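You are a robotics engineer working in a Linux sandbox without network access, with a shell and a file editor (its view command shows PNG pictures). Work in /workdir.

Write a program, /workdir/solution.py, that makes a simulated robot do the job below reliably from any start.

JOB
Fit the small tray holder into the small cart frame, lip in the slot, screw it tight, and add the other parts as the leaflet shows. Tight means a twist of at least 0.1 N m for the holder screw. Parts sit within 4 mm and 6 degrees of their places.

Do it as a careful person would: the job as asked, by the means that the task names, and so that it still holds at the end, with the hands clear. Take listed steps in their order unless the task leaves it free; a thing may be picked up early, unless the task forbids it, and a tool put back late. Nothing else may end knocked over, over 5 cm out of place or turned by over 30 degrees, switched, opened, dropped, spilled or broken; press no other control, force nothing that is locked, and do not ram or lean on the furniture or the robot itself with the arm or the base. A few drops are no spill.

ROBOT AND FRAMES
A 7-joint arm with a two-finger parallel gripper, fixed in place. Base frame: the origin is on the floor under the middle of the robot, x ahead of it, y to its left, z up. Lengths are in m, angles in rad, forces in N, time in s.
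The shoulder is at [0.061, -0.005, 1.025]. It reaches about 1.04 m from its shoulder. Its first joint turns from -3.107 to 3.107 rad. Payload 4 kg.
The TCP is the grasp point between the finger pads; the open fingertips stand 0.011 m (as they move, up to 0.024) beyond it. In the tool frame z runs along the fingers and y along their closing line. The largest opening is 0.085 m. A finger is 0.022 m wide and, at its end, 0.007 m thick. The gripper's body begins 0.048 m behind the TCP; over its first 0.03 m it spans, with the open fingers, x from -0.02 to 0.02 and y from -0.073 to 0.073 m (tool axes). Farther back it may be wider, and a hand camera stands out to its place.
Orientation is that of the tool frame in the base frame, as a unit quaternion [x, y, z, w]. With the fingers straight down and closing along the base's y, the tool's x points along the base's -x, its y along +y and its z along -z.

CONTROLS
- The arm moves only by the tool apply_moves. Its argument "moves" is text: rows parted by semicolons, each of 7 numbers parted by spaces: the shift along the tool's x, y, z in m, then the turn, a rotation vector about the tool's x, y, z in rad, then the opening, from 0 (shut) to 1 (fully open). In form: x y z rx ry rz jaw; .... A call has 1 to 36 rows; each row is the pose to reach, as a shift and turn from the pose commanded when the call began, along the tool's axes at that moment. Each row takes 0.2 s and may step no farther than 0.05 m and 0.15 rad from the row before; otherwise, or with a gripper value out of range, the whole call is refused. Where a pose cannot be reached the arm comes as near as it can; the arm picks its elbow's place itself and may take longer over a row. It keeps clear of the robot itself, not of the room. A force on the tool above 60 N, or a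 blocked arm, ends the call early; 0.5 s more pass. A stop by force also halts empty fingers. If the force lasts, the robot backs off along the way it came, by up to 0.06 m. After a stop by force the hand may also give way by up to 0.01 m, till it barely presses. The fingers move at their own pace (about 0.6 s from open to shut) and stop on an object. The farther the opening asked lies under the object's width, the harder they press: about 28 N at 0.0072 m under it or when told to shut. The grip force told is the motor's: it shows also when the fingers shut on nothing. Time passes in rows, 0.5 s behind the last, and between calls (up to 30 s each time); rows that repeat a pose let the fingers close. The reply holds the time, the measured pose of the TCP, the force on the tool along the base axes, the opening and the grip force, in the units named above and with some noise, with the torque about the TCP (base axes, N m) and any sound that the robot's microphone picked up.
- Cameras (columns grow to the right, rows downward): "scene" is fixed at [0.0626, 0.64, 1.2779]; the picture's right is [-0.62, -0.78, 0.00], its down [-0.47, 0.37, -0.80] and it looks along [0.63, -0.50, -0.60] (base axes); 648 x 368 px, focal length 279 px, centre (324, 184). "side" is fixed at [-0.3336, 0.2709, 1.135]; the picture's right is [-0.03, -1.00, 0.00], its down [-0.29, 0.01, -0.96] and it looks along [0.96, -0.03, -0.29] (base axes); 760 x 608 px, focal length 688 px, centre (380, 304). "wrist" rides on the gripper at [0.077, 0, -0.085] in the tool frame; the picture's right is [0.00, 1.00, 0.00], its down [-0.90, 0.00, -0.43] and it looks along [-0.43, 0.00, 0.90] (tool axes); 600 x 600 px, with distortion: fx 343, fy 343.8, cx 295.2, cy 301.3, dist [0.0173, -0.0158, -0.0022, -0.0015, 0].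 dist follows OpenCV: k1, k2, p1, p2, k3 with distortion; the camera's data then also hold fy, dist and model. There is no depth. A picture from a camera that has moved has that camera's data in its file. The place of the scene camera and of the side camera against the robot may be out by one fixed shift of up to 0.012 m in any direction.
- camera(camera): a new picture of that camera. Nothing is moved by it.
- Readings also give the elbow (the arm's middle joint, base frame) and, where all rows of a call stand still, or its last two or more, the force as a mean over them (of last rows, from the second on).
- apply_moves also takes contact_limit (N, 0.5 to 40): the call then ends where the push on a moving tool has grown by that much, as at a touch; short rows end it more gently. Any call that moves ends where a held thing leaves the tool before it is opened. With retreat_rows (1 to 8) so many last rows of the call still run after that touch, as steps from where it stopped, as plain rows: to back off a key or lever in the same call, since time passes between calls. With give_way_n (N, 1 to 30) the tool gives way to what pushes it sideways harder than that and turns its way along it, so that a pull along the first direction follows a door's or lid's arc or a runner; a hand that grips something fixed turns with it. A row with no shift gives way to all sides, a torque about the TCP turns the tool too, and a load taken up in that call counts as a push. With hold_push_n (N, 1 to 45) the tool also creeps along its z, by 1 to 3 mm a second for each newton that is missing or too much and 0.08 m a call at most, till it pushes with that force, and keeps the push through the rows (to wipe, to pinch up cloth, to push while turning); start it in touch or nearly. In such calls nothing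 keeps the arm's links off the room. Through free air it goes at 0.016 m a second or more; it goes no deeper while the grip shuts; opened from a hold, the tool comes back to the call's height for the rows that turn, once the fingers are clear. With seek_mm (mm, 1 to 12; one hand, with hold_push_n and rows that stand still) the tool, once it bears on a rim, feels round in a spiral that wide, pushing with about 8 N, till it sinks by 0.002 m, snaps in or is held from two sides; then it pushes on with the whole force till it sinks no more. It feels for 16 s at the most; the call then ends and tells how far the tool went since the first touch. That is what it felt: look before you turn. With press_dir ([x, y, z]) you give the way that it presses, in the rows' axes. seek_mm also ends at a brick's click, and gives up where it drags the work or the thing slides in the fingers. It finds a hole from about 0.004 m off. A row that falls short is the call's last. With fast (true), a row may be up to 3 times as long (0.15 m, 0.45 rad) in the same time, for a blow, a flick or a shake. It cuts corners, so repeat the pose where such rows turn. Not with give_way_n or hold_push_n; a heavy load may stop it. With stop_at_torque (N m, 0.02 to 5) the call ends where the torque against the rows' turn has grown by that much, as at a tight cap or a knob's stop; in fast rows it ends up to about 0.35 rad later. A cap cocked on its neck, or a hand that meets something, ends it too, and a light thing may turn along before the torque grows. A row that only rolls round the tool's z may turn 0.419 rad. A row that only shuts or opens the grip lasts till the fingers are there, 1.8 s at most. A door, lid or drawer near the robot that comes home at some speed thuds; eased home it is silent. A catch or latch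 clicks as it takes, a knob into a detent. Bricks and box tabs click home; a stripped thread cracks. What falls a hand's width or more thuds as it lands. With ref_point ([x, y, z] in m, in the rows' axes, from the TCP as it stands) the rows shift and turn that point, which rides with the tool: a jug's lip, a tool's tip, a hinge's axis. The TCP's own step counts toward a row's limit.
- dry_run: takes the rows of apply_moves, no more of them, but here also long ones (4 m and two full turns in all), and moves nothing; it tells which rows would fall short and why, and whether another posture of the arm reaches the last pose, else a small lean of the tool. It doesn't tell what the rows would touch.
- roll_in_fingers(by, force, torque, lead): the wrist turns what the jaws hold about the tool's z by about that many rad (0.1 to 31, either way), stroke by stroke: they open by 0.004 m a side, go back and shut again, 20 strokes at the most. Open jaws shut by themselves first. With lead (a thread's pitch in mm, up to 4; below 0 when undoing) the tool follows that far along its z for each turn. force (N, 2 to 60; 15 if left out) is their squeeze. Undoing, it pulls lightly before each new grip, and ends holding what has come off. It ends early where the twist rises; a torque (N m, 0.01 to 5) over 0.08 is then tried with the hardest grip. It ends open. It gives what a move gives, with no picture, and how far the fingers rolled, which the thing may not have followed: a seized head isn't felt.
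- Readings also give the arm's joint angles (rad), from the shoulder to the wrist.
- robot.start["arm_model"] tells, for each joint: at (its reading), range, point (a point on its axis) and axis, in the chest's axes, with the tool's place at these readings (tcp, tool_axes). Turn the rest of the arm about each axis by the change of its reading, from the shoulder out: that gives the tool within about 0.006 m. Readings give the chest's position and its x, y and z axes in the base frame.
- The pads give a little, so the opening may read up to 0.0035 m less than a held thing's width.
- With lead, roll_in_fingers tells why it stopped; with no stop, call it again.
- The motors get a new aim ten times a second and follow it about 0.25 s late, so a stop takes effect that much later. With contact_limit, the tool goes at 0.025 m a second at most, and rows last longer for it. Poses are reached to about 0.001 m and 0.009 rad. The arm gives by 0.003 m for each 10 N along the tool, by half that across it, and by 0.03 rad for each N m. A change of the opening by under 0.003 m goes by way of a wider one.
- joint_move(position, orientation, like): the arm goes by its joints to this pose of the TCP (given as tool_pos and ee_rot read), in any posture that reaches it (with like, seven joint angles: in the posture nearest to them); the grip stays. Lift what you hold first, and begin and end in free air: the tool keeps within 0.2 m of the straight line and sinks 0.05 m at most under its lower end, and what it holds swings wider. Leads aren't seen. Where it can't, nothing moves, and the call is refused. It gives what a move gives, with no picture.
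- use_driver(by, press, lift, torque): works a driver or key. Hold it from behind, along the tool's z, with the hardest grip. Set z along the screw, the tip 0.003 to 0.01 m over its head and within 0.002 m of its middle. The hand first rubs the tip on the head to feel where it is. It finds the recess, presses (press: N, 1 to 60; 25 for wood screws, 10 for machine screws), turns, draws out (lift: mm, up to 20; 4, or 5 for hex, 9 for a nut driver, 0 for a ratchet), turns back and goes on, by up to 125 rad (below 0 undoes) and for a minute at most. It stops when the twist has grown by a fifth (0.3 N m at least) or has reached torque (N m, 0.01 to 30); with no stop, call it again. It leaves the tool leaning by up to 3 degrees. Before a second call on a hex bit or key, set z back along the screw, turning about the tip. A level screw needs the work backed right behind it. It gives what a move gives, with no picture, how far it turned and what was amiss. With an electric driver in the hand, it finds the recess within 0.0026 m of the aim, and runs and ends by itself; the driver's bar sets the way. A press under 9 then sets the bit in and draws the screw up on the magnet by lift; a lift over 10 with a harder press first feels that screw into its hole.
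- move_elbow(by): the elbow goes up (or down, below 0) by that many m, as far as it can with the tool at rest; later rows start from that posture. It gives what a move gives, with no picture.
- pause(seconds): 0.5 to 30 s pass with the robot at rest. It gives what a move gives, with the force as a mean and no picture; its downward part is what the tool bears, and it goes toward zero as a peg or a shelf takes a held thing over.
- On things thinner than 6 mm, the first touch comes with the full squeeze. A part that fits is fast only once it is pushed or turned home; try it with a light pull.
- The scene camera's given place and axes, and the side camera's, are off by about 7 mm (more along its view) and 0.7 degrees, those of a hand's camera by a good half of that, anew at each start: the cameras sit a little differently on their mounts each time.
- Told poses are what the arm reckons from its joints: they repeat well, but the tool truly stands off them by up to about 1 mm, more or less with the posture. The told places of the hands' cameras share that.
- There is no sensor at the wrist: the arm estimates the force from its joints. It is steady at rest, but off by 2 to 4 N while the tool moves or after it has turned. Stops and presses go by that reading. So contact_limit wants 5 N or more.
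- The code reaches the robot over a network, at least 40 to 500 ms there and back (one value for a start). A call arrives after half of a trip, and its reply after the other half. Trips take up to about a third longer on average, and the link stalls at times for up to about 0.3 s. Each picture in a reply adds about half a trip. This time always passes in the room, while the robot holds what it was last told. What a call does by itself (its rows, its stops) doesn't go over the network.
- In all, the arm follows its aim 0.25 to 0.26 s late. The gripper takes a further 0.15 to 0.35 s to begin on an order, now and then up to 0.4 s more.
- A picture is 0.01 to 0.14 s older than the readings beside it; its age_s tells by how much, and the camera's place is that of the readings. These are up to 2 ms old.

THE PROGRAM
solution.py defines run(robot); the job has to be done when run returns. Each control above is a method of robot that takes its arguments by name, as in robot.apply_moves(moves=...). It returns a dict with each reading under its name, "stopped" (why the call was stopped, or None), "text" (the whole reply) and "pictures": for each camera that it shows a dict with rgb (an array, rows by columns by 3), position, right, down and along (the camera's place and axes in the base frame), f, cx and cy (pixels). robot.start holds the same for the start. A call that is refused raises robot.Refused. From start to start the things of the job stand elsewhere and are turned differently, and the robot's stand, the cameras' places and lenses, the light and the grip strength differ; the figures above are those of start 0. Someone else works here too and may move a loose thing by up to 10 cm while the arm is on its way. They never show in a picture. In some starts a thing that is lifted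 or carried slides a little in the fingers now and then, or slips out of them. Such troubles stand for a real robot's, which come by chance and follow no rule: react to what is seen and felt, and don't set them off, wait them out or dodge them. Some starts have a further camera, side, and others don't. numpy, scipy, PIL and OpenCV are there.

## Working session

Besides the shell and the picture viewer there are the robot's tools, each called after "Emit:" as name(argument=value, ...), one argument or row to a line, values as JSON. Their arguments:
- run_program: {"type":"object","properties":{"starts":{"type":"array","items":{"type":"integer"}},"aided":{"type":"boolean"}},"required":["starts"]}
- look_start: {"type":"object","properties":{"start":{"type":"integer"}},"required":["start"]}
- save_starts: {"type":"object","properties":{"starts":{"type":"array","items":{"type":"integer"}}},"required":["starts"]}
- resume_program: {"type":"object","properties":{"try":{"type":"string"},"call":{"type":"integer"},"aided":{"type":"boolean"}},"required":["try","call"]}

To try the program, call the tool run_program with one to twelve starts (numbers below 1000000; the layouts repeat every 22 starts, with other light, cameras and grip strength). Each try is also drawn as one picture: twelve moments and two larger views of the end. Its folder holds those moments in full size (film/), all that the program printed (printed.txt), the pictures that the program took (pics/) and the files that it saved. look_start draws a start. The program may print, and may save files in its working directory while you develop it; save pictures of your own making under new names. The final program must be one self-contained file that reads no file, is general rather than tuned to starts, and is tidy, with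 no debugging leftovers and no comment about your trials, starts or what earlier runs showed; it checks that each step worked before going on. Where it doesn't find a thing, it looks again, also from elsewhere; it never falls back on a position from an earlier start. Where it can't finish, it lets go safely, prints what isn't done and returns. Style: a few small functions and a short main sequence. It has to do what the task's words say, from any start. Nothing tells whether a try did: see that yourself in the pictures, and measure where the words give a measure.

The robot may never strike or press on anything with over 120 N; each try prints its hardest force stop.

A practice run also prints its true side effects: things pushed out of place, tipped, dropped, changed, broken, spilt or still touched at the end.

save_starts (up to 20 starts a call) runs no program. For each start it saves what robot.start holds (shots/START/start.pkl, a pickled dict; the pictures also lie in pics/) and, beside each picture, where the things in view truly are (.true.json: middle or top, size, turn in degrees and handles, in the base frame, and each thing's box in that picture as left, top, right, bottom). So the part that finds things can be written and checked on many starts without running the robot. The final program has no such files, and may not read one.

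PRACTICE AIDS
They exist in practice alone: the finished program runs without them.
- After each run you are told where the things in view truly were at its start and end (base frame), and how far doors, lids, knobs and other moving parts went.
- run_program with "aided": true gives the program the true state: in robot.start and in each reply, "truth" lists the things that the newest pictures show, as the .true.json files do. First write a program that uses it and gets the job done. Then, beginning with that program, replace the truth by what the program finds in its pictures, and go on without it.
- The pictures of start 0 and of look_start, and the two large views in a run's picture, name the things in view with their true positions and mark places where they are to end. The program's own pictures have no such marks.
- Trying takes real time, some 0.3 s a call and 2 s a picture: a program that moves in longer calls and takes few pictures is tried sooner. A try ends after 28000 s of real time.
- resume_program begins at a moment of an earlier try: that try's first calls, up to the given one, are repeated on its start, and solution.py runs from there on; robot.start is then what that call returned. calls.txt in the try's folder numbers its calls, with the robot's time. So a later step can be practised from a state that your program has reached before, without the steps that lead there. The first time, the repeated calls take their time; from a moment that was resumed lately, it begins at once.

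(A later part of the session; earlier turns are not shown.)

```bash
cd /workdir && cat dev/p5*.py dev/p6*.py
```

```text
# ---------------------------------------------------------------- the things and how to hold them

Grip = namedtuple("Grip", "tool width free squeeze cost margin", defaults=[1.5])


def either_way(values):
    return sorted({*values, *(-value for value in values)})


def grips(point, headings, leans, width, free, squeeze=0, depth=0, cost=0):
    """Holds with the fingertips at a point of a thing, or a depth past it. The openings are in mm; `free` lets go."""
    return [Grip(mm(*point) @ facing(heading) @ deg(y=lean) @ mm(z=depth - fingertip(width)), width, free, squeeze, cost)
            for heading in headings for lean in either_way(leans)]


def variants(shape, holds):
    """The holds, shifted and leaned a little for tight corners, as far as the pads still meet the thing."""
    for grip, shift, lean in product(holds, (0, -6, 6), (0, 5)):
        tip = mm(z=fingertip(grip.width))
        T = grip.tool @ tip @ deg(y=lean) @ mm(shift)
        x, y, z = apply(inv(T), shape.points).T / MM
        if 2 * abs(y[(abs(x) < 8.5) & (z < -2.5)]).max(initial=0) > 0.8 * grip.width:
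            yield grip._replace(tool=T @ inv(tip), cost=grip.cost + 2 * abs(shift))


def squared(shape, tool, width):
    """A hold after the thing has turned about its own axis between the closing fingers, down to a width."""
    return deg(z=min(range(-60, 61), key=lambda a: abs(np.ptp(shape.points @ (deg(z=a) @ tool)[:3, 1]) / MM + 0.7 - width)
                     + abs(a) / 20)) @ tool


def wall_grips(x, y, z, width, squeeze=0):
    """Holds on the four walls of a pan, to slide it over the bench."""
    return [grip for sign in (-1, 1) for point, headings in (((sign * x, 0, z), ACROSS_X), ((0, sign * y, z), ACROSS_Y))
            for lean in LEANS for grip in grips(point + UP * lean / 6, headings, [lean], width, width + 16, squeeze)]


def low_grips(rest, z, width, free, height=1.3):
    """Holds on a lying thing, so far along its axis, with the fingers' lower corners just over the bench.

    Those that hide its tip from the camera have a cost.
    """
    x, y, _ = apply(rest, (0, 0, z * MM))
    return [Grip(inv(rest) @ pose((x, y, height * MM)) @ facing(heading) @ mm(lean / 45 * 11 - corner) @ deg(y=lean)
                 @ mm(corner, 0, -fingertip(width)), width, free, 0, 0 if heading else 25)
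            for heading in ACROSS_Y for corner in (-11, 11) for lean in np.sign(corner) * np.array([0, 15, 32, 42, 52, 60])]


def lying(shape, tilt, spin=0):
    """A tilted shape, with its middle over the origin and its lowest point at that level."""
    R = deg(y=tilt) @ deg(z=spin)
    points = apply(R, shape.points)
    return pose(-np.r_[(points.min(0) + points.max(0))[:2] / 2, points[:, 2].min()]) @ R


@dataclass(eq=False)
class Thing:
    name: str
    shape: Shape
    symmetry: int = 360              # degrees after which it looks the same
    rests: tuple = (np.eye(4),)      # how it may have been laid on the bench
    falls: tuple = ()                # how else it may lie after a fall
    tint: tuple = (0, -0.6, -1.1)    # how it differs from the bench: brightness, redness, yellowness
    level: float = 0.75              # the share of its height at which that shows best
    least: float = 0.12              # the weakest match that counts
    clear: float = 0.5               # the least share of its outline that has to show
    shiny: bool = False
    grips: tuple = ()
    drags: tuple = ()
    rise: float = 25                 # mm that take it out of its seat
    hover: float = 0                 # mm over its place at which it is let go
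    drop: float = 3                  # mm by which it may stop short of that
    wobble: float = 0                # degrees by which it may lean in its seat
    parking: np.ndarray = None       # its hole in the wooden block
    pose: np.ndarray = None
    home: np.ndarray = None          # where it was first taken from
    seats: tuple = ()                # the seats that it has been taken to
    seated: bool = False

    @property
    def small(self):
        return self.parking is not None

    def period(self, rest):
        """After how many degrees round the vertical it looks the same, lying so."""
        return self.symmetry if abs(rest[2, 2]) > 0.95 else 360

    def middle(self):
        return apply(self.pose, self.shape.middle)

    def top(self, T):
        return apply(T, self.shape.points)[:, 2].max()

    def bottom(self, T):
        return apply(T, self.shape.points)[:, 2].min()

    def refit(self, views, others):
        """Its pose as the views show it, if it has hardly moved, and the share of its outline that they confirm."""
        lean = self.wobble * self.seated
        return fit(self.shape, self.pose, views, others, (4, 4, 0, lean, lean, 5), pose(self.middle()), 24 if lean else 12)

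    def in_hand(self, was, pads, view, others):
        """Its pose between the pads, where it may have slid or swivelled, and the share of its outline that the view confirms."""
        if self.blurs(was):
            return was, 1.0
        loose = (0.3, 0.5, 0.5, 5, 3, 3) if self.small else (self.shape.radius * 20, 0.5, 3, 1, 6, 3)
        best, share = fit(self.shape, was, [view], others, HELD_FIRMLY if self.small else loose, pads)
        best, support = best if share > 0.6 else was, share * len(view.outline(self.shape, best, others))
        for slip in SLIPS:
            T, part = fit(self.shape, pads @ slip @ inv(pads) @ was, [view], others, loose, pads, 16)
            count, sideways = part * len(view.outline(self.shape, T, others)), (inv(pads) @ T @ inv(was) @ pads)[1, 3]
            if part > max(0.65, share + 0.12) and count > 1.15 * support and abs(sideways) < 4 * MM:
                best, share, support = T, part, count
        return best, share

    def spun(self, T):
        """Of the poses that look like a given one, that which keeps its last heading, or lies the way its holds are drawn."""
        def likeness(U):
            if upright(U) and self.pose is not None:
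                return U[:3, 0] @ self.pose[:3, 0]
            return max(R[2, :3] @ U[2, :3] for R in [*self.rests, *self.falls])

        return max(turns(T, self.symmetry), key=likeness)

    def blurs(self, T):
        """Whether, at a pose, it mirrors its ground so that its outline does not show."""
        return self.shiny and abs(T[2, 2]) < 0.5

    def near(self, goal, shift, turn):
        """Whether it is within so many mm and degrees of a pose, or of one that looks the same."""
        middle = pose(self.shape.middle)
        return any(close(self.pose @ middle, goal @ deg(z=a) @ middle, shift, turn) for a in range(0, 360, self.symmetry))

    def sits(self, goal):
        return self.near(goal, 3.5 + self.wobble, 5 + self.wobble) if self.seated else self.near(goal, 8, 30)

    def laid(self, tilted=None):
        """The pose on the bench that is most like its present one, or a tilted one that faces the same way."""
        rest = max([*self.rests, *self.falls], key=lambda R: R[2, :3] @ self.pose[2, :3])
        T = self.pose @ inv(rest)
        return pose((*T[:2, 3], BENCH_Z), np.arctan2(T[1, 0] - T[0, 1], T[0, 0] + T[1, 1]) * UP) @ (rest if tilted is None else tilted)

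    def rough_grips(self, axes, headings, leans, sides, shifts, margin):
        """Holds on a small thing as it lies, good enough to take it into the open. The hand may lean sideways too."""
        points, holds = apply(self.pose, self.shape.points), []
        middle, ground = pose(points.mean(0), turn_of(axes)), points[:, 2].min()
        ground += (0.6 + margin * (ground > BENCH_Z + 10 * MM)) * MM
        for heading, lean, side, shift in product(headings, *map(either_way, (leans, sides, shifts))):
            corner = 11 * np.sign(lean)
            T = middle @ facing(heading) @ mm(shift + lean / 45 * 11 - corner, 0, 5) @ deg(y=lean) @ deg(x=side) @ mm(corner)
            span = apply(inv(T), points)[:, 1] / MM
            width = np.ptp(span)
            T = T @ mm(0, span.min() + width / 2, -fingertip(width))
            T = pose(max(0, ground - lowest(hand(np.eye(4), width + 9), T)) * UP) @ T
            x, _, z = apply(inv(T), points).T / MM
            covered = np.mean((abs(x) < 11) & (z < fingertip(width) - 1))
            if covered > 0.15:
                holds.append(Grip(inv(self.pose) @ T, width, width + 9, 0, 2 * width + abs(side) + 200 * (1 - covered), margin))
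        return holds


ACROSS_Y, ACROSS_X, ROUND, LEANS = (0, 180), (90, 270), range(0, 360, 15), (0, 10, 20, 30, 40)
ACROSS_CORNERS = (20, 25), (40, 100), (55, 45), (70, 20)  # angle and cost: near its diagonal, the clip slides along the pads
FROM_ALL_SIDES = ROUND, (0, 22, 45), (0, 22, 45), [0], 1.5
ALONG_A_WALL = ACROSS_X + ACROSS_Y, (0, 3, 6, 12), (0, 14, 28), (6, 9, 11, 13), 0
HELD_FIRMLY = 0.12, 0.5, 0.2, 5, 0.7, 3
SLIPS = [mm(z=5), deg(x=12), deg(x=-12), *map(mm, either_way((0, 4.5, 10))), *(deg(y=a) for a in either_way((7, 14, 22)))]
SCREW_HOLES = mm(-58, -99, 75), mm(58, -99, 75)
CLIP_HOLE = mm(106, 0, 76.8)
DRIVER_STAND = mm(106, 0, 0)
PITCH, THREAD = 1.0, 5.7  # mm: how far a screw goes in with each turn, and in all
FROM_ABOVE = grips((0, 0, 15), ROUND, [0], 10.6, 22)
PRESSING = grips((0, 0, 23), ACROSS_Y, (0, 10), 27.4, 39)
FROM_BEHIND = grips((0, 0, 156), ACROSS_Y, [0], 33, 52)


def catalogue():
    """All things, in the order in which they are sought."""
    screw, driver = lying(SCREW, 80.5), mm(z=-1.3) @ lying(DRIVER, 86.7)
    clip, clip_on_edge = lying(CLIP, 90), lying(CLIP, 90, 90)
    return [
        Thing("frame", FRAME, 90, tint=(-1, -0.5, -0.5), least=0),
        Thing("block", BLOCK),
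        Thing("leaflet", LEAFLET, 1, [deg(z=a) for a in (-8, -4, 0, 4, 8)], level=0, least=0, clear=0.25),
        Thing("tray holder", HOLDER, drop=5, grips=grips((0, 91.2, 33.5), ACROSS_Y, (0, 8, 16, 28), 26, 38),
              drags=[grip for x in (-84, 84) for grip in grips((x, -40, 48), ACROSS_X, LEANS, 1.5, 18)]),
        Thing("drip tray", TRAY, drags=wall_grips(80.5, 75.5, 23.5, 1.5),
              grips=[grip for a in LEANS[:3] for grip in grips((0, -68, 32.5 + a / 6), ACROSS_Y, [a], 12, 28)]),
        Thing("grease cup", CUP, 180, drags=wall_grips(50.5, 40.5, 22, 9),
              grips=grips((0, 0, 7), ACROSS_Y, LEANS[:3], 48, 38, 56) + grips((0, 0, 7), ACROSS_X, LEANS[:3], 67, 57, 75)),
        Thing("foil insert", FOIL, 180, hover=3, drags=wall_grips(45.6, 35.6, 25, 6, 9),
              grips=[grip for a in LEANS[:4] for grip in grips((0, 0, 27 + a / 6), ACROSS_Y, [a], 77, 85, 75.85)]),
        Thing("screwdriver", DRIVER, 1, [driver], tint=(-0.5, -1, -0.2), rise=98, wobble=3,
              grips=low_grips(driver, 152, 33, 50, 3)),
        Thing("strainer", STRAINER, 1, falls=(lying(STRAINER, 126.7), lying(STRAINER, 180)), tint=(0, 0, 1), level=0.35,
              parking=mm(68, 0, 7),
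              grips=grips((0, 0, 17.5), ROUND, LEANS, 14, 27) + grips((0, 0, 8), ACROSS_Y, range(70, 181, 10), 40, 52, depth=4)),
        Thing("hose clip", CLIP, 180, (np.eye(4), clip), (clip_on_edge, lying(CLIP, 180)), (0, 0.7, -0.3), parking=mm(18, 0, 4.8),
              grips=grips((0, 0, 23), ACROSS_X, LEANS, 17.4, 29) + grips((0, 0, 23), ACROSS_Y, (*LEANS, 150, 180), 27.4, 39)
              + [grip for a, cost in ACROSS_CORNERS for grip in grips((0, 0, 24), (a, -a, 180 + a, 180 - a), LEANS, 31, 40, cost=cost)]
              + low_grips(clip, 24, 27.4, 39) + low_grips(clip_on_edge, 24, 17.4, 29, 5)),
        *(Thing(name, SCREW, 1, falls=(screw, lying(SCREW, 180)), level=0.85, least=0.14, clear=0.72, shiny=True,
                drop=2, parking=mm(x, 0, 4),
                grips=[grip for a in LEANS for grip in grips((0, 0, max(14.5, 12 + a / 7)), ROUND, [a], 10.6, 22)]
                + low_grips(screw, 19.5, 10.6, 22, 0.5) + grips((0, 0, 13), ACROSS_Y, (150, 180), 5.7, 18))
          for name, x in (("first screw", -28), ("second screw", -72)))]


# ---------------------------------------------------------------- planning

CRUISE_Z = BENCH_Z + 122 * MM
STAND_OFF = mm(z=-45)
Way = namedtuple("Way", "cost slant")
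Move = namedtuple("Move", "cost grip goal slant_out slant_in slide")
NO_WAY = Way(np.inf, UP)
SLANTS = np.array([(0.25, 0, 1), (-0.25, 0, 1), (0, 0.25, 1), (0, -0.25, 1)])


def collides(bodies, path, obstacles, margin):
    """Whether bodies that ride with the tool come within a margin (mm) of an obstacle along a path."""
    for (A, B), (shape, T), (other, U) in product(zip(path, path[1:]), bodies, obstacles):
        A, B = inv(U) @ A @ T, inv(U) @ B @ T
        a, b = apply(A, shape.middle), apply(B, shape.middle)
        if norm((a + b) / 2 - other.middle) < shape.radius + other.radius + norm(b - a) / 2 + margin * MM and (
                other.cuts(apply(A, shape.points), apply(B, shape.points), margin * MM).any()
                or shape.cuts(apply(inv(A), other.points), apply(inv(B), other.points), margin * MM).any()):
            return True
    return False


def touching(body, obstacles, margin):
    return collides([body], [np.eye(4)] * 2, obstacles, margin)


def lowest(bodies, T):
    return min(apply(T @ U, shape.points)[:, 2].min() for shape, U in bodies)


def cruise(T, bodies, slant=UP, over=0):
    """The pose, along a slant from the given one, at which the bodies pass over the frame and over a height.

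    It leans a little toward the robot if that brings it within reach.
    """
    T = pose(max(0, max(CRUISE_Z, over + 20 * MM) - lowest(bodies, T)) * slant) @ T
    inward = unit(np.cross(T[:3, 3] - SHOULDER, UP)) @ T[:3, :3]
    return next(filter(reachable, (T @ deg(*inward * lean) for lean in (0, 2, 4))), T)


def high_place(T, lean=0.0):
    """A pose like the given one, but high over the bench, near the robot, and with a share of its lean."""
    azimuth, radius, _, roll = polar(T)[:4]
    return from_polar(azimuth, min(radius, 0.48), BENCH_Z + 0.33, np.clip(roll, -2.6, 2.6), *lean * polar(T)[4:])


def strain(T):
    """How awkward a tool pose is, counted in degrees of lean."""
    return norm(polar(T)[4:]) / DEG + 1.5 * polar(T)[3] ** 2 if T[2, 2] < -0.45 and reachable(T) else np.inf


def access(thing, T, grip, others, seated, lifted=True):
    """The best way for the hand to come to a thing at a pose, and to leave with it.

    Things are set down, and taken out of seats, plumb; else the whole way may slant.
    """
    tool, empty = T @ grip.tool, hand(np.eye(4), max(grip.free, grip.width))
    if strain(tool) == np.inf or lowest(hand(np.eye(4), grip.width), tool) < BENCH_Z + 0.3 * MM:
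        return NO_WAY
    load, back, raised = [(thing.shape, inv(grip.tool))], tool @ STAND_OFF, mm(z=thing.rise) @ tool
    plumb, scrape = lifted and (seated or T is not thing.pose), min(2, thing.shape.radius / MM / 20 - 1)
    if plumb and not seated and collides(load, [mm(z=4) @ tool, raised], others, scrape - 1):
        return NO_WAY
    costs = {grip.margin: 40, 4: 15, 9: 0}
    for margin in list(costs):
        if collides(empty, [back, mm(z=margin + thing.drop * seated) @ tool, raised][:2 + plumb], others, margin):
            costs = {m: cost for m, cost in costs.items() if m < margin}
            break
    for margin, slant in product(reversed(costs), [UP, tool[:3, 2] / tool[2, 2], *SLANTS]):
        start = raised if plumb else pose(12 * MM * slant) @ tool
        legs = [[back, cruise(back, empty, slant, thing.top(T))], [start, cruise(start, empty + load, slant)]][:1 + lifted]
        if (all(reachable(U) for leg in legs for U in leg) and not any(collides(empty, leg, others, margin) for leg in legs)
                and not (lifted and collides(load, legs[1], others, scrape - 2 * seated))):
            return Way(strain(tool) + costs[margin] + grip.cost, slant)
    return NO_WAY


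def carry(holds, start, goals, way):
    """The best move that lifts a thing, by one of the holds, from a pose to one of the goals."""
    first, best = [(strain(start @ grip.tool) + 2 * grip.cost, grip) for grip in holds], None
    pairs = [(cost + strain(goal @ grip.tool), grip, goal) for cost, grip in first
             if cost < np.inf and (len(goals) < 20 or way(start, grip) is not NO_WAY) for goal in goals]
    for least, grip, goal in sorted(pairs, key=lambda pair: pair[0]):
        bound = best.cost if best else np.inf
        if least < bound and way(start, grip).cost < bound and way(start, grip).cost + way(goal, grip).cost < bound:
            out, end = way(start, grip), way(goal, grip)
            best = Move(out.cost + end.cost, grip, goal, out.slant, end.slant, False)
    return best


def track(start, goal):
    """Poses along the straight line between two poses."""
    return [pose(k * (goal - start)[:3, 3]) @ start @ pose(turn=k * turn_of(inv(start) @ goal)) for k in np.linspace(0, 1, 17)]


def slide(thing, goal, others):
    """The best move that slides a thing over the bench to a goal."""
    path = [mm(z=5) @ T for T in track(thing.pose, goal)[::2]]
    if not thing.drags or collides([(thing.shape, np.eye(4))], path[1:], others, 2):
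        return None
    for grip in sorted([*thing.grips, *thing.drags], key=lambda g: strain(thing.pose @ g.tool) + strain(goal @ g.tool)):
        tools = [T @ grip.tool for T in path]
        if all(map(reachable, tools)) and not collides(hand(np.eye(4), grip.width), tools, others, 3):
            out, end = (access(thing, T, grip, others, False, lifted=False) for T in (thing.pose, goal))
            if out.cost + end.cost < np.inf:
                return Move(out.cost + end.cost, grip, goal, out.slant, end.slant, True)


def free_spots(shape, T, others, room=10):
    """Poses on the bench round a given one where a shape has room, the nearest first."""
    middle, steps = apply(T, shape.middle), [k * (37 + 2 * abs(k)) for k in range(-8, 9)]
    for x, y, turn in sorted(product(steps, steps, (0, 30, -30, 60, -60, 90, -90)), key=lambda s: norm(np.array(s))):
        U = mm(x, y) @ pose(middle) @ deg(z=turn) @ pose(-middle) @ T
        if not collides([(shape, np.eye(4))], [U, mm(z=130) @ U], others, room):
            yield U


def plan(thing, holds, goals, others, seated):
    """The moves that take a thing to one of the goals by one of the holds: directly, or with a change of grip on the bench."""
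    known = {}

    def way(T, grip):
        key = (*np.rint((T @ grip.tool).ravel() * 1e4), grip.free)
        if key not in known:
            known[key] = access(thing, T, grip, others, thing.seated if T is thing.pose else seated and any(T is U for U in goals))
        return known[key]

    def by_way_of_bench(first_holds):
        first_holds = [grip for grip in first_holds if way(thing.pose, grip).cost < np.inf]
        for spot in islice(free_spots(thing.shape, near, others), 150 if first_holds or thing.drags else 0):
            last = carry(holds, spot, goals, way)
            first = last and (carry(first_holds, thing.pose, [spot], way) or slide(thing, spot, others))
            if first:
                return [first, last]
        return []

    near = goals[0] if thing.seated else thing.laid()
    steady = not (thing.seated and seated) and (not thing.small or not upright(near))
    for choice in (list, lambda some: list(variants(thing.shape, some))):
        direct = carry(choice(holds), thing.pose, goals, way)
        if moves := [direct] if direct else steady and by_way_of_bench(choice(thing.grips)):
            return moves
    return []


def turns(T, symmetry):
    """A pose, turned by multiples of so many degrees."""
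    return [T @ deg(z=a) for a in range(0, 360, max(symmetry, 30))]
```

```bash
cd /workdir && cat dev/p7*.py dev/p8*.py
```

```text
# ---------------------------------------------------------------- looking round the bench

FRAME_LABEL = np.array([[(x, y, 83.7) for x in range(26, 62, 2)] for y in range(99, 109, 2)]) * MM
MOUNT_PLAY = (4, 4, 4, 0.5, 0.5, 0.5)
SURVEY = (-240, -50), (-470, -50), (-470, 200), (-240, 200), (0, 210), (260, 200), (490, 150), (490, -50), (260, -50), (0, -150)


class Bench:
    """Knows where the things are."""

    def __init__(self, robot):
        self.robot, self.arm, self.things = robot, Arm(robot), catalogue()
        (self.frame, self.block, self.leaflet, self.holder, self.tray, self.cup, self.foil,
         self.driver, self.strainer, self.clip, *self.screws) = self.things
        self.held = self.grip = self.planned = self.origin = None
        self.loose, self.given_way = list(SCREW_HOLES), []

    def others(self, thing=None):
        known = [(t.shape, t.pose) for t in self.things if t.pose is not None and t is not thing]
        return known + [(SURROUNDS, self.frame.pose)]

    def bodies(self):
        """What rides with the tool."""
        return hand(np.eye(4), self.arm.width) + ([(self.held.shape, inv(self.grip.tool))] if self.held else [])

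    def route(self, goal):
        """The stops on the way to a pose: by high places near the robot if something is in between."""
        arm = self.arm
        bodies = self.bodies() + hand(np.eye(4), arm.opening)[:self.held is None]

        def snags(stops):
            path = [T for start, stop in zip([None] + stops, stops) for T in arm.path(stop, 60, start)]
            hits = collides(bodies, [arm.aim] + path, self.others(self.held), 7)
            return sum(not reachable(T) for T in path) + hits * (3 if stops[1:] else 1000)

        routes = [[goal]] + [[high_place(arm.aim, lean), high_place(goal, lean), goal] for lean in (1, 0.5, 0)]
        return next((stops for stops in routes if not snags(stops)), None) or min(routes, key=snags)

    def travel(self, goal, exactly=True):
        """Go to a pose through free air."""
        arm = self.arm
        for stop in self.route(goal):
            stopped = arm.move(stop, 40)
            if arm.short and not close(arm.at, stop, 20, 10):
                stopped = arm.move(high_place(arm.aim)) or arm.swing(high_place(stop)) or arm.move(stop)
            need(not stopped, stopped)
        if abs(arm.joints[2]) > 0.6:
            arm.read(self.robot.move_elbow(by=0.3))
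        if exactly and not close(arm.at, goal, 1.5, 1.2):
            arm.go(goal)

    def look_at(self, point, distance, roll=0, lean=0):
        """A list with one view of a point, or with none if the hand cannot get there."""
        T = viewpoint(point, distance, roll, lean)
        if T is None or collides(self.bodies(), [T, T], self.others(), 15):
            return []
        self.travel(T, exactly=False)
        return [self.arm.look()]

    def find_frame(self):
        """Find the frame, and tell its rear by the label there."""
        arm, frame, views = self.arm, self.frame, []

        def view_from_afar(point, distance):
            arm.swing(viewpoint(point, distance, lean=8))
            self.robot.pause(seconds=0.5)
            return arm.look()

        for azimuth in (30, -30, 0, 60, -60):
            views.append(view_from_afar(apply(deg(z=azimuth), (0.55, 0, BENCH_Z)), 500))
            T = max(matches(frame, frame.rests, views, (pose((0.45, 0, BENCH_Z)), 0.45, 0.8), []), key=lambda m: m.score).pose
            if len(views) > 1 and viewpoint(T[:3, 3], 400) is not None:
                view = view_from_afar(T[:3, 3], 400)
                fits = [fit(FRAME, U, [view], play=(15, 15, 5, 0, 0, 5), reach=16) for U in turns(T, 90)]
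                T, share = max(fits, key=lambda f: f[1] + 2 * sample(view.tones, view.project(apply(f[0], FRAME_LABEL)))[..., 0].std())
                if share > 0.5:
                    frame.pose = pose((BENCH_Z - T[2, 3]) * UP) @ T
                    return view
        raise Fault("the frame is not to be seen")

    def take_stock(self):
        """Measure the frame from all sides, which also tells how the camera sits, and find everything else."""
        frame, views = self.frame, [self.find_frame()]
        for distance, roll, lean in ((330, 55, -10), (330, -125, 0), (330, 125, 0), (300, 0, 32)):
            views += self.look_at(apply(frame.pose, UP * 0.05), distance, roll, lean)
            frame.pose, _ = fit(FRAME, frame.pose, views, reach=16, mount_play=MOUNT_PLAY)
        for x, y in SURVEY:
            views += self.look_at((frame.pose @ mm(x, y))[:3, 3], 380)
        frame.pose, share = fit(FRAME, frame.pose, views, mount_play=MOUNT_PLAY)
        need(share > 0.5, "the frame could not be measured")
        block = frame.pose @ mm(-275, 100)
        self.block.pose, _ = fit(BLOCK, block, nearest_views(views, BLOCK, block, []), reach=16)
        for thing in self.things[2:]:
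            area = (frame.pose @ mm(0, 300), 0.36, 0.2) if thing is self.leaflet else (frame.pose @ mm(0, 80), 0.59, 0.32)
            match = best_match(thing, matches(thing, thing.rests, views, area, self.others()), views, self.others())
            thing.pose = match and match.pose
        for thing in self.things[3:]:
            if thing.pose is None:
                self.seek(thing)

    def seek(self, thing):
        """Look for a thing anew: where it was last, then all over the bench."""
        points, last = [(self.frame.pose @ mm(x, y))[:3, 3] for x, y in ((0, 0), *SURVEY)], None
        if thing.pose is not None:
            last = np.r_[thing.middle()[:2], BENCH_Z + 0.04]
            points = [last] + sorted(points, key=lambda point: norm(point - last)) + [last]
        self.arm.opening = 85
        for point in points:
            views = [view for roll, lean in ((-100, -12), (0, 22), (100, -12)) for view in self.look_at(point, 300, roll, lean)]
            if match := views and search(thing, point, point is last, views, self.others(thing)[:-1]):
                thing.pose = thing.spun(match.pose)
                thing.seated = any(thing.near(seat, 12 + 4 * thing.wobble, 40) for seat in thing.seats)
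                return
        raise Fault(f"the {thing.name} is not to be seen")

    def confirm(self, thing):
        """Look at a thing: False if it is not where it is thought to be; else its pose is refined."""
        view, others = self.arm.look(), self.others(thing)
        if thing.blurs(thing.pose) or len(view.outline(thing.shape, thing.pose, others)) < 20:
            return True
        T, share = thing.refit([view], others)
        if share > 0.52:
            thing.pose = T
        return share > 0.52


# ---------------------------------------------------------------- handling

TRIES = 8
ROUGHLY = 10, 5  # mm and degrees


class Worker(Bench):
    def pick(self, thing, grip, slant=UP):
        arm = self.arm
        arm.opening = grip.free
        self.travel(cruise(thing.pose @ grip.tool @ STAND_OFF, hand(np.eye(4), grip.free), slant, thing.top(thing.pose)))
        arm.ease(thing.pose @ grip.tool @ STAND_OFF)
        need(self.confirm(thing), f"the {thing.name} is not where it was")
        arm.go(thing.pose @ grip.tool @ STAND_OFF)
        need(arm.feel(thing.pose @ grip.tool, 3) < 2.5, f"something is in the way to the {thing.name}")
        need(arm.jaw(grip.squeeze) > min(0.5 * grip.width, 4), f"the fingers missed the {thing.name}")
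        tool = grip.tool @ pose((inv(thing.pose @ grip.tool) @ arm.at)[:3, 3] * [1, 0, 1])
        self.held, self.planned, self.grip = thing, grip, grip._replace(tool=tool)
        self.origin = thing.pose, self.frame if thing.seated else None
        thing.home = thing.pose if thing.home is None else thing.home

    def check_hold(self):
        """See that the held thing is still there, and how it sits in the fingers; returns the view."""
        arm, thing, tool, view = self.arm, self.held, self.grip.tool, self.arm.look()
        if thing is self.clip and 15 < arm.width < self.grip.width - 2:
            tool = squared(thing.shape, tool, arm.width)
        thing.pose, share = thing.in_hand(arm.at @ inv(tool), arm.at @ mm(z=fingertip(arm.width) - 5), view, self.others(thing))
        self.grip = self.grip._replace(tool=inv(thing.pose) @ arm.at)
        if arm.width < min(0.5 * self.grip.width, 4) or (self.grip.squeeze and share < 0.45):
            self.held = None
            raise Fault(f"the {thing.name} left the fingers")
        return view

    def lift(self, slant=UP):
        out = self.held.pose[:3, 2] if self.held.seated else slant
        self.arm.ease(pose(out * self.held.rise * MM) @ self.arm.aim, 15)
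        self.held.seated = False
        self.arm.go(cruise(self.arm.aim, self.bodies(), slant), 15, ROUGHLY)

    def line_up(self, goal, base, height):
        """Hold the thing so many mm over its goal and look at both; returns the corrected goal."""
        self.arm.ease(mm(z=height) @ goal @ self.grip.tool)
        view = self.check_hold()
        if base:
            T, share = fit(base.shape, base.pose, [view], self.others(base), (1, 1, 0, 0, 0, 0.1), pose(goal[:3, 3]), 12)
            if share > 0.52:
                goal, base.pose = T @ inv(base.pose) @ goal, T
        return goal

    def approach(self, goals, seated):
        """Take the held thing over the goal that best suits its hold; returns that goal and the slant to leave by."""
        thing = self.held
        for _ in range(3):
            ways = [(access(thing, T, self.planned, self.others(thing), seated), T) for T in goals]
            way, goal = min(ways, key=lambda pair: pair[0].cost + 10 * thing.top(pair[1]) / MM)
            need(way.cost < np.inf, f"the {thing.name} cannot be put there as it is held")
            thing.seats += (goal,) * seated
            self.travel(cruise(mm(z=thing.rise) @ goal @ self.grip.tool, self.bodies(), way.slant))
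            self.check_hold()
            if close(self.grip.tool, self.planned.tool, 6, 6):
                break
            if not seated:
                slipped = goal @ self.planned.tool @ inv(self.grip.tool)
                goals = [*goals, pose(max(0, BENCH_Z - thing.bottom(slipped)) * UP) @ slipped]
            self.planned = self.grip
        return goal, way.slant

    def place(self, goals, base=None):
        """Lower the held thing onto the bench, or into its seat in `base`, and let go."""
        arm, thing = self.arm, self.held
        goal, slant = self.approach(goals, base is not None)
        for along_pads in (0, 0, 4, -4):
            goal = self.line_up(goal, base, thing.rise)
            tool, arm.heard = mm(*np.cross(arm.aim[:3, 1], UP) * along_pads + thing.hover * UP) @ goal @ self.grip.tool, ""
            arm.go(mm(z=thing.rise - 5) @ tool, 5)
            gap = arm.feel(tool, 2)
            if gap > thing.drop + 1.5 and not thing.drags:
                gap = arm.peck(tool) if thing is self.driver else arm.seek_hole(tool)
            if gap < thing.drop + 1.5 and ((thing, base) != (self.clip, self.frame) or arm.snap_in(tool)):
                return self.release(goal, base is not None, slant)
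        raise Fault(f"the {thing.name} does not go down into its place")

    def drag(self, goal, slant):
        """Slide the held thing over the bench, and let go."""
        for T in track(self.arm.aim, mm(z=1) @ goal @ self.grip.tool)[4::4]:
            self.arm.ease(T, 15)
        self.release(goal, False, slant)

    def release(self, goal, seated, slant=UP):
        """Let go, draw back, and see that the thing stays at the goal."""
        arm, thing = self.arm, self.held
        arm.heard = ""
        arm.jaw(self.grip.free)
        thing.pose, thing.seated, self.held = goal, seated, None
        thing.seats += (goal,) * seated
        arm.go(arm.aim @ STAND_OFF, 8)
        seen = self.confirm(thing)
        arm.go(cruise(arm.aim, self.bodies(), slant, thing.top(goal)), 20, ROUGHLY)
        if not (seen and thing.sits(goal)) or "pop" in arm.heard:
            raise Astray(f"the {thing.name} does not sit as it should")

    def bring(self, thing, goals, base=None, holds=None):
        """Take a thing to one of the goals; False if there is no way to do so."""
        for _ in range(3):
            moves = plan(thing, holds or thing.grips, goals, self.others(thing), base is not None)
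            if not moves:
                return False
            move = moves[0]
            self.pick(thing, move.grip, move.slant_out)
            if not move.slide:
                self.lift(move.slant_out)
            if len(moves) == 1:
                self.place(goals, base)
                return True
            with suppress(Astray):
                if move.slide:
                    self.drag(move.goal, move.slant_in)
                else:
                    self.place([move.goal])
            self.seek(thing)
        return False

    def clear_spots(self, thing, T):
        """Free spots for a thing near a pose, outside the frame."""
        return list(islice((U for U in free_spots(thing.shape, T, self.others(thing), 18) if not self.in_frame(U)), 60))

    def set_aside(self, thing):
        """Take a thing to where it is easier to get at: upright into its hole in the block, or else into the open.

        What lies face down is tilted until it tips over by itself.
        """
        if thing.small and self.bring(thing, turns(self.block.pose @ thing.parking, 1), self.block):
            return
        ways = [(thing.laid(), thing.grips)]
        if thing.small:
            ways += [(mm(z=2) @ thing.laid(), thing.rough_grips(self.frame.pose, *kind)) for kind in (FROM_ALL_SIDES, ALONG_A_WALL)]
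        if thing.pose[2, 2] < -0.3:
            ways[0] = mm(z=3) @ thing.laid(lying(thing.shape, 120 if thing.pose[2, 2] < -0.9 else 25)), thing.grips
        with suppress(Astray):
            if not any(self.bring(thing, self.clear_spots(thing, T), holds=holds) for T, holds in ways if holds):
                raise Blocked(f"the hand cannot get at the {thing.name}")
        self.seek(thing)

    def make_room(self, thing):
        """Set aside the loose part that lies nearest to a thing, if there is one that has not given way before."""
        for gap, other in product((15, 40, 80), self.things):
            if (other.grips and not other.seated and other not in (thing, *self.given_way)
                    and touching((other.shape, other.pose), [(thing.shape, thing.pose)], gap)):
                self.given_way.append(other)
                self.seek(other)
                with suppress(Blocked):
                    return self.attempt(self.set_aside, other)

    def in_frame(self, T):
        return abs(apply(inv(self.frame.pose), T[:3, 3])[:2]).max() < 126 * MM

    def put(self, thing, base, seat, holds=None):
        """Put a thing into its seat in another, unless it sits there."""
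        for _ in range(5):
            goals = turns(base.pose @ seat, thing.symmetry)
            if (thing.seated and thing.sits(goals[0]) and thing is not self.clip) or self.bring(thing, goals, base, holds):
                return
            self.set_aside(thing)
        raise Fault(f"the {thing.name} cannot be brought in")

    def havens(self, thing):
        """Goals and bases where a held thing is safe: where it came from or in the block, else on the open bench."""
        T, base = self.origin
        yield (turns(self.block.pose @ thing.parking, 1), self.block) if thing.small and upright(T) else ([T], base)
        yield self.clear_spots(thing, thing.home)[:10], None

    def let_go(self):
        """Set down what is held, where it is safe, and draw the hand back."""
        arm, thing = self.arm, self.held
        for goals, base in self.havens(thing) if thing else []:
            with suppress(Fault, self.robot.Refused):
                self.check_hold()
                arm.feel(cruise(arm.aim, self.bodies()), 5, 10)
                self.place(goals, base)
            if not self.held:
                break
        with suppress(Fault, self.robot.Refused):
            if self.held:
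                arm.feel(pose((BENCH_Z - lowest(self.bodies(), arm.aim)) * UP) @ arm.aim, 3, 6)
        if thing:
            thing.pose, self.held = arm.at @ inv(self.grip.tool) if self.held else thing.pose, None
            arm.jaw(self.grip.free)
        if lowest(self.bodies(), arm.aim) < CRUISE_Z - 2 * MM:
            arm.feel(arm.aim @ STAND_OFF, 5, 15)
            arm.feel(cruise(arm.aim, self.bodies(), arm.aim[:3, 2] / arm.aim[2, 2]), 5, 15)

    def withdraw(self):
        """Let go of everything and take the hand well clear of the work."""
        with suppress(Fault, self.robot.Refused):
            self.let_go()
            self.travel(high_place(self.arm.aim))

    def attempt(self, step, thing, *details):
        """Do a step with a thing; after a mishap, find the thing again and start over."""
        for tries in range(1, TRIES + 1):
            try:
                return step(thing, *details)
            except (Fault, self.robot.Refused) as trouble:
                self.let_go()
                if tries == TRIES:
                    raise
                if isinstance(trouble, Blocked):
                    self.make_room(thing)
            self.seek(thing)

    # ------------------------------------------------------------ the steps of the job

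    def clear_frame(self):
        """Take out the parts that lie in the frame, where the holder would shut them in."""
        def ease_of_grip(thing):
            return min(access(thing, thing.pose, grip, self.others(thing), False).cost for grip in thing.grips)

        while inside := [thing for thing in self.things if thing.grips and self.in_frame(thing.pose)]:
            self.attempt(self.set_aside, min(inside, key=ease_of_grip) if inside[1:] else inside[0])

    def start_screw(self, screw, hole):
        """Put a screw into its hole and run it down with the fingers."""
        arm = self.arm
        if not (screw.seated and self.in_frame(screw.pose)):
            self.put(screw, self.frame, hole)
        self.pick(screw, min(FROM_ABOVE, key=lambda grip: strain(screw.pose @ grip.tool)))
        start, depth, down = arm.aim, 0, False
        for _ in range(10):
            reply = self.robot.roll_in_fingers(by=10, force=15, torque=0.04, lead=PITCH)
            stopped, rolled = arm.read(reply), reply["fingers rolled"]
            depth = min(depth + PITCH * rolled / (2 * np.pi), THREAD)
            if down := "twist" in stopped and (depth > THREAD - 0.5 or rolled < 1):
                break
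            arm.jaw(self.grip.free)
            arm.feel(mm(z=min(0, 2.7 - depth)) @ start, 2)
        self.release(self.frame.pose @ hole @ mm(z=-THREAD), True)
        need(down, f"the {screw.name} does not run down")

    def tighten(self, hole):
        """Turn the screw in a hole with the held screwdriver until the twist is reached."""
        arm = self.arm
        head = min(turns(self.frame.pose @ hole @ mm(z=22 - THREAD), 1), key=lambda T: strain(T @ self.grip.tool))
        self.travel(cruise(head @ self.grip.tool, self.bodies()))
        for _ in range(4):
            self.check_hold()
            need(close(self.grip.tool, self.planned.tool, 10, 30) and self.grip.tool[2, 2] < -np.cos(4 * DEG),
                 "the screwdriver sits askew in the fingers")
            head = self.line_up(head, self.frame, 11)
            ready = mm(z=7) @ head @ pose(turn=turn_of(self.planned.tool)) @ pose(-inv(self.grip.tool)[:3, 3])
            arm.go(ready, 5)
            stopped = arm.read(self.robot.use_driver(by=20, press=10, lift=4, torque=0.4))
            arm.ease(mm(z=(ready - arm.aim)[2, 3] / MM + 2) @ arm.aim, 20)
            if "twist" in stopped:
                return
        raise Fault("a screw does not get tight")

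    def drive_screws(self, driver):
        """Stand the screwdriver in the clip's hole, so that it can be taken from behind, and tighten the screws."""
        if self.loose:
            if not driver.seated:
                self.put(driver, self.frame, DRIVER_STAND, [grip for grip in driver.grips if not grip.cost])
            stand = max(turns(self.frame.pose @ DRIVER_STAND, 1), key=lambda T: T[:3, 0] @ driver.pose[:3, 0])
            self.pick(driver, min(FROM_BEHIND, key=lambda grip: strain(driver.pose @ grip.tool)))
            self.lift()
            while self.loose:
                self.tighten(self.loose[-1])
                self.loose.pop()
            self.place([stand], self.frame)

    def put_back(self, driver):
        """Lay the screwdriver where it was found. While it stands, it may be taken by any of its four sides."""
        middle = pose(driver.shape.middle)
        for _ in range(4):
            if close(driver.pose @ middle, driver.home @ middle, 20, 15) or self.bring(driver, [driver.home]):
                return
            driver.pose = driver.pose @ deg(z=90 * driver.seated)
        raise Fault("the screwdriver cannot be put back")


def steps(w):
    return [
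        ("find the parts", w.take_stock),
        ("clear the frame", w.clear_frame),
        ("fit the holder", lambda: w.attempt(w.put, w.holder, w.frame, mm(z=47))),
        ("put in the first screw", lambda: w.attempt(w.start_screw, w.screws[0], SCREW_HOLES[0])),
        ("put in the second screw", lambda: w.attempt(w.start_screw, w.screws[1], SCREW_HOLES[1])),
        ("tighten the screws", lambda: w.attempt(w.drive_screws, w.driver)),
        ("put the screwdriver back", lambda: w.attempt(w.put_back, w.driver)),
        ("hang in the cup", lambda: w.attempt(w.put, w.cup, w.holder, mm(z=-26.8))),
        ("lay in the foil insert", lambda: w.attempt(w.put, w.foil, w.holder, mm(z=-25.3))),
        ("lay on the drip tray", lambda: w.attempt(w.put, w.tray, w.holder, mm(z=18.9))),
        ("put in the strainer", lambda: w.attempt(w.put, w.strainer, w.tray, mm(z=-5))),
        ("push in the hose clip", lambda: w.attempt(w.put, w.clip, w.frame, CLIP_HOLE, PRESSING))]


def run(robot):
    worker = Worker(robot)
    todo = steps(worker)
    try:
        while todo:
            todo[0][1]()
            del todo[0]
    except (Fault, robot.Refused) as trouble:
        print(f"Stopped: {trouble}. Not done: {', '.join(name for name, _ in todo)}.")
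    worker.withdraw()
```

```bash
cd /workdir && cat dev/build.py && cat dev/d.sh && cat dev/sub.py
```

```text
import sys,glob
a=dict(x.split('=') for x in sys.argv[1:])
s=''.join(open(f).read() for f in sorted(glob.glob('/workdir/dev/p[0-9]_*.py')))
if not a.get('final'):
    s+='\nMAXF=%s'%a.get('maxf',4)+'\nSTATE=%r\nSKIP=%r\n'%(open(a['state'],'rb').read() if 'state' in a else None,a['skip'].split(',') if 'skip' in a else [])+open('/workdir/dev/dbg.py').read()
    if 'drop' in a: s+='\nDROP=%r;FAST=%s\n'%(a['drop'].split(','),a.get('fast',1))+open('/workdir/dev/drop.py').read()
    if 'extra' in a: s+=open(a['extra']).read()
open('/workdir/solution.py','w').write(s); compile(s,'s','exec')
# d.sh RUN from-pattern [n] : compact log from a pattern on
sed -n "/$2/,\$p" /workdir/runs/$1/log.txt | grep -vE "move_elbow|^   base|^   w |SEEK|match [a-z ]* None|'heard': 'thud'" | sed -E "s/(first|second) screw/scr/g; s/(\[.[01]\.[0-9]+.)[^]]*\]/\1]/; s/  */ /g; s/\[ /[/g; s/ \]/]/g; s/(-?[0-9]+)\.[0-9]?([] ])/\1\2/g; s/'//g; s/roll.lean //; s/moved \[[^]]*\] //; s/stopped in row [0-9]+: //; s/the force on the tool changed.*/force/" | cut -c1-${4:-130} | head -${3:-20}
def sub(f,a,b):
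    f='/workdir/dev/'+f if '/' not in f else f
    import glob; f=glob.glob(f+'*')[0]
    s=open(f).read(); assert s.count(a)>=1,(f,a); open(f,'w').write(s.replace(a,b))
def cut(f,a,z,b):
    import glob; f=glob.glob('/workdir/dev/'+f+'*')[0]
    s=open(f).read(); i=s.index(a); j=s.index(z,i) if z else len(s); open(f,'w').write(s[:i]+b+s[j:])
```

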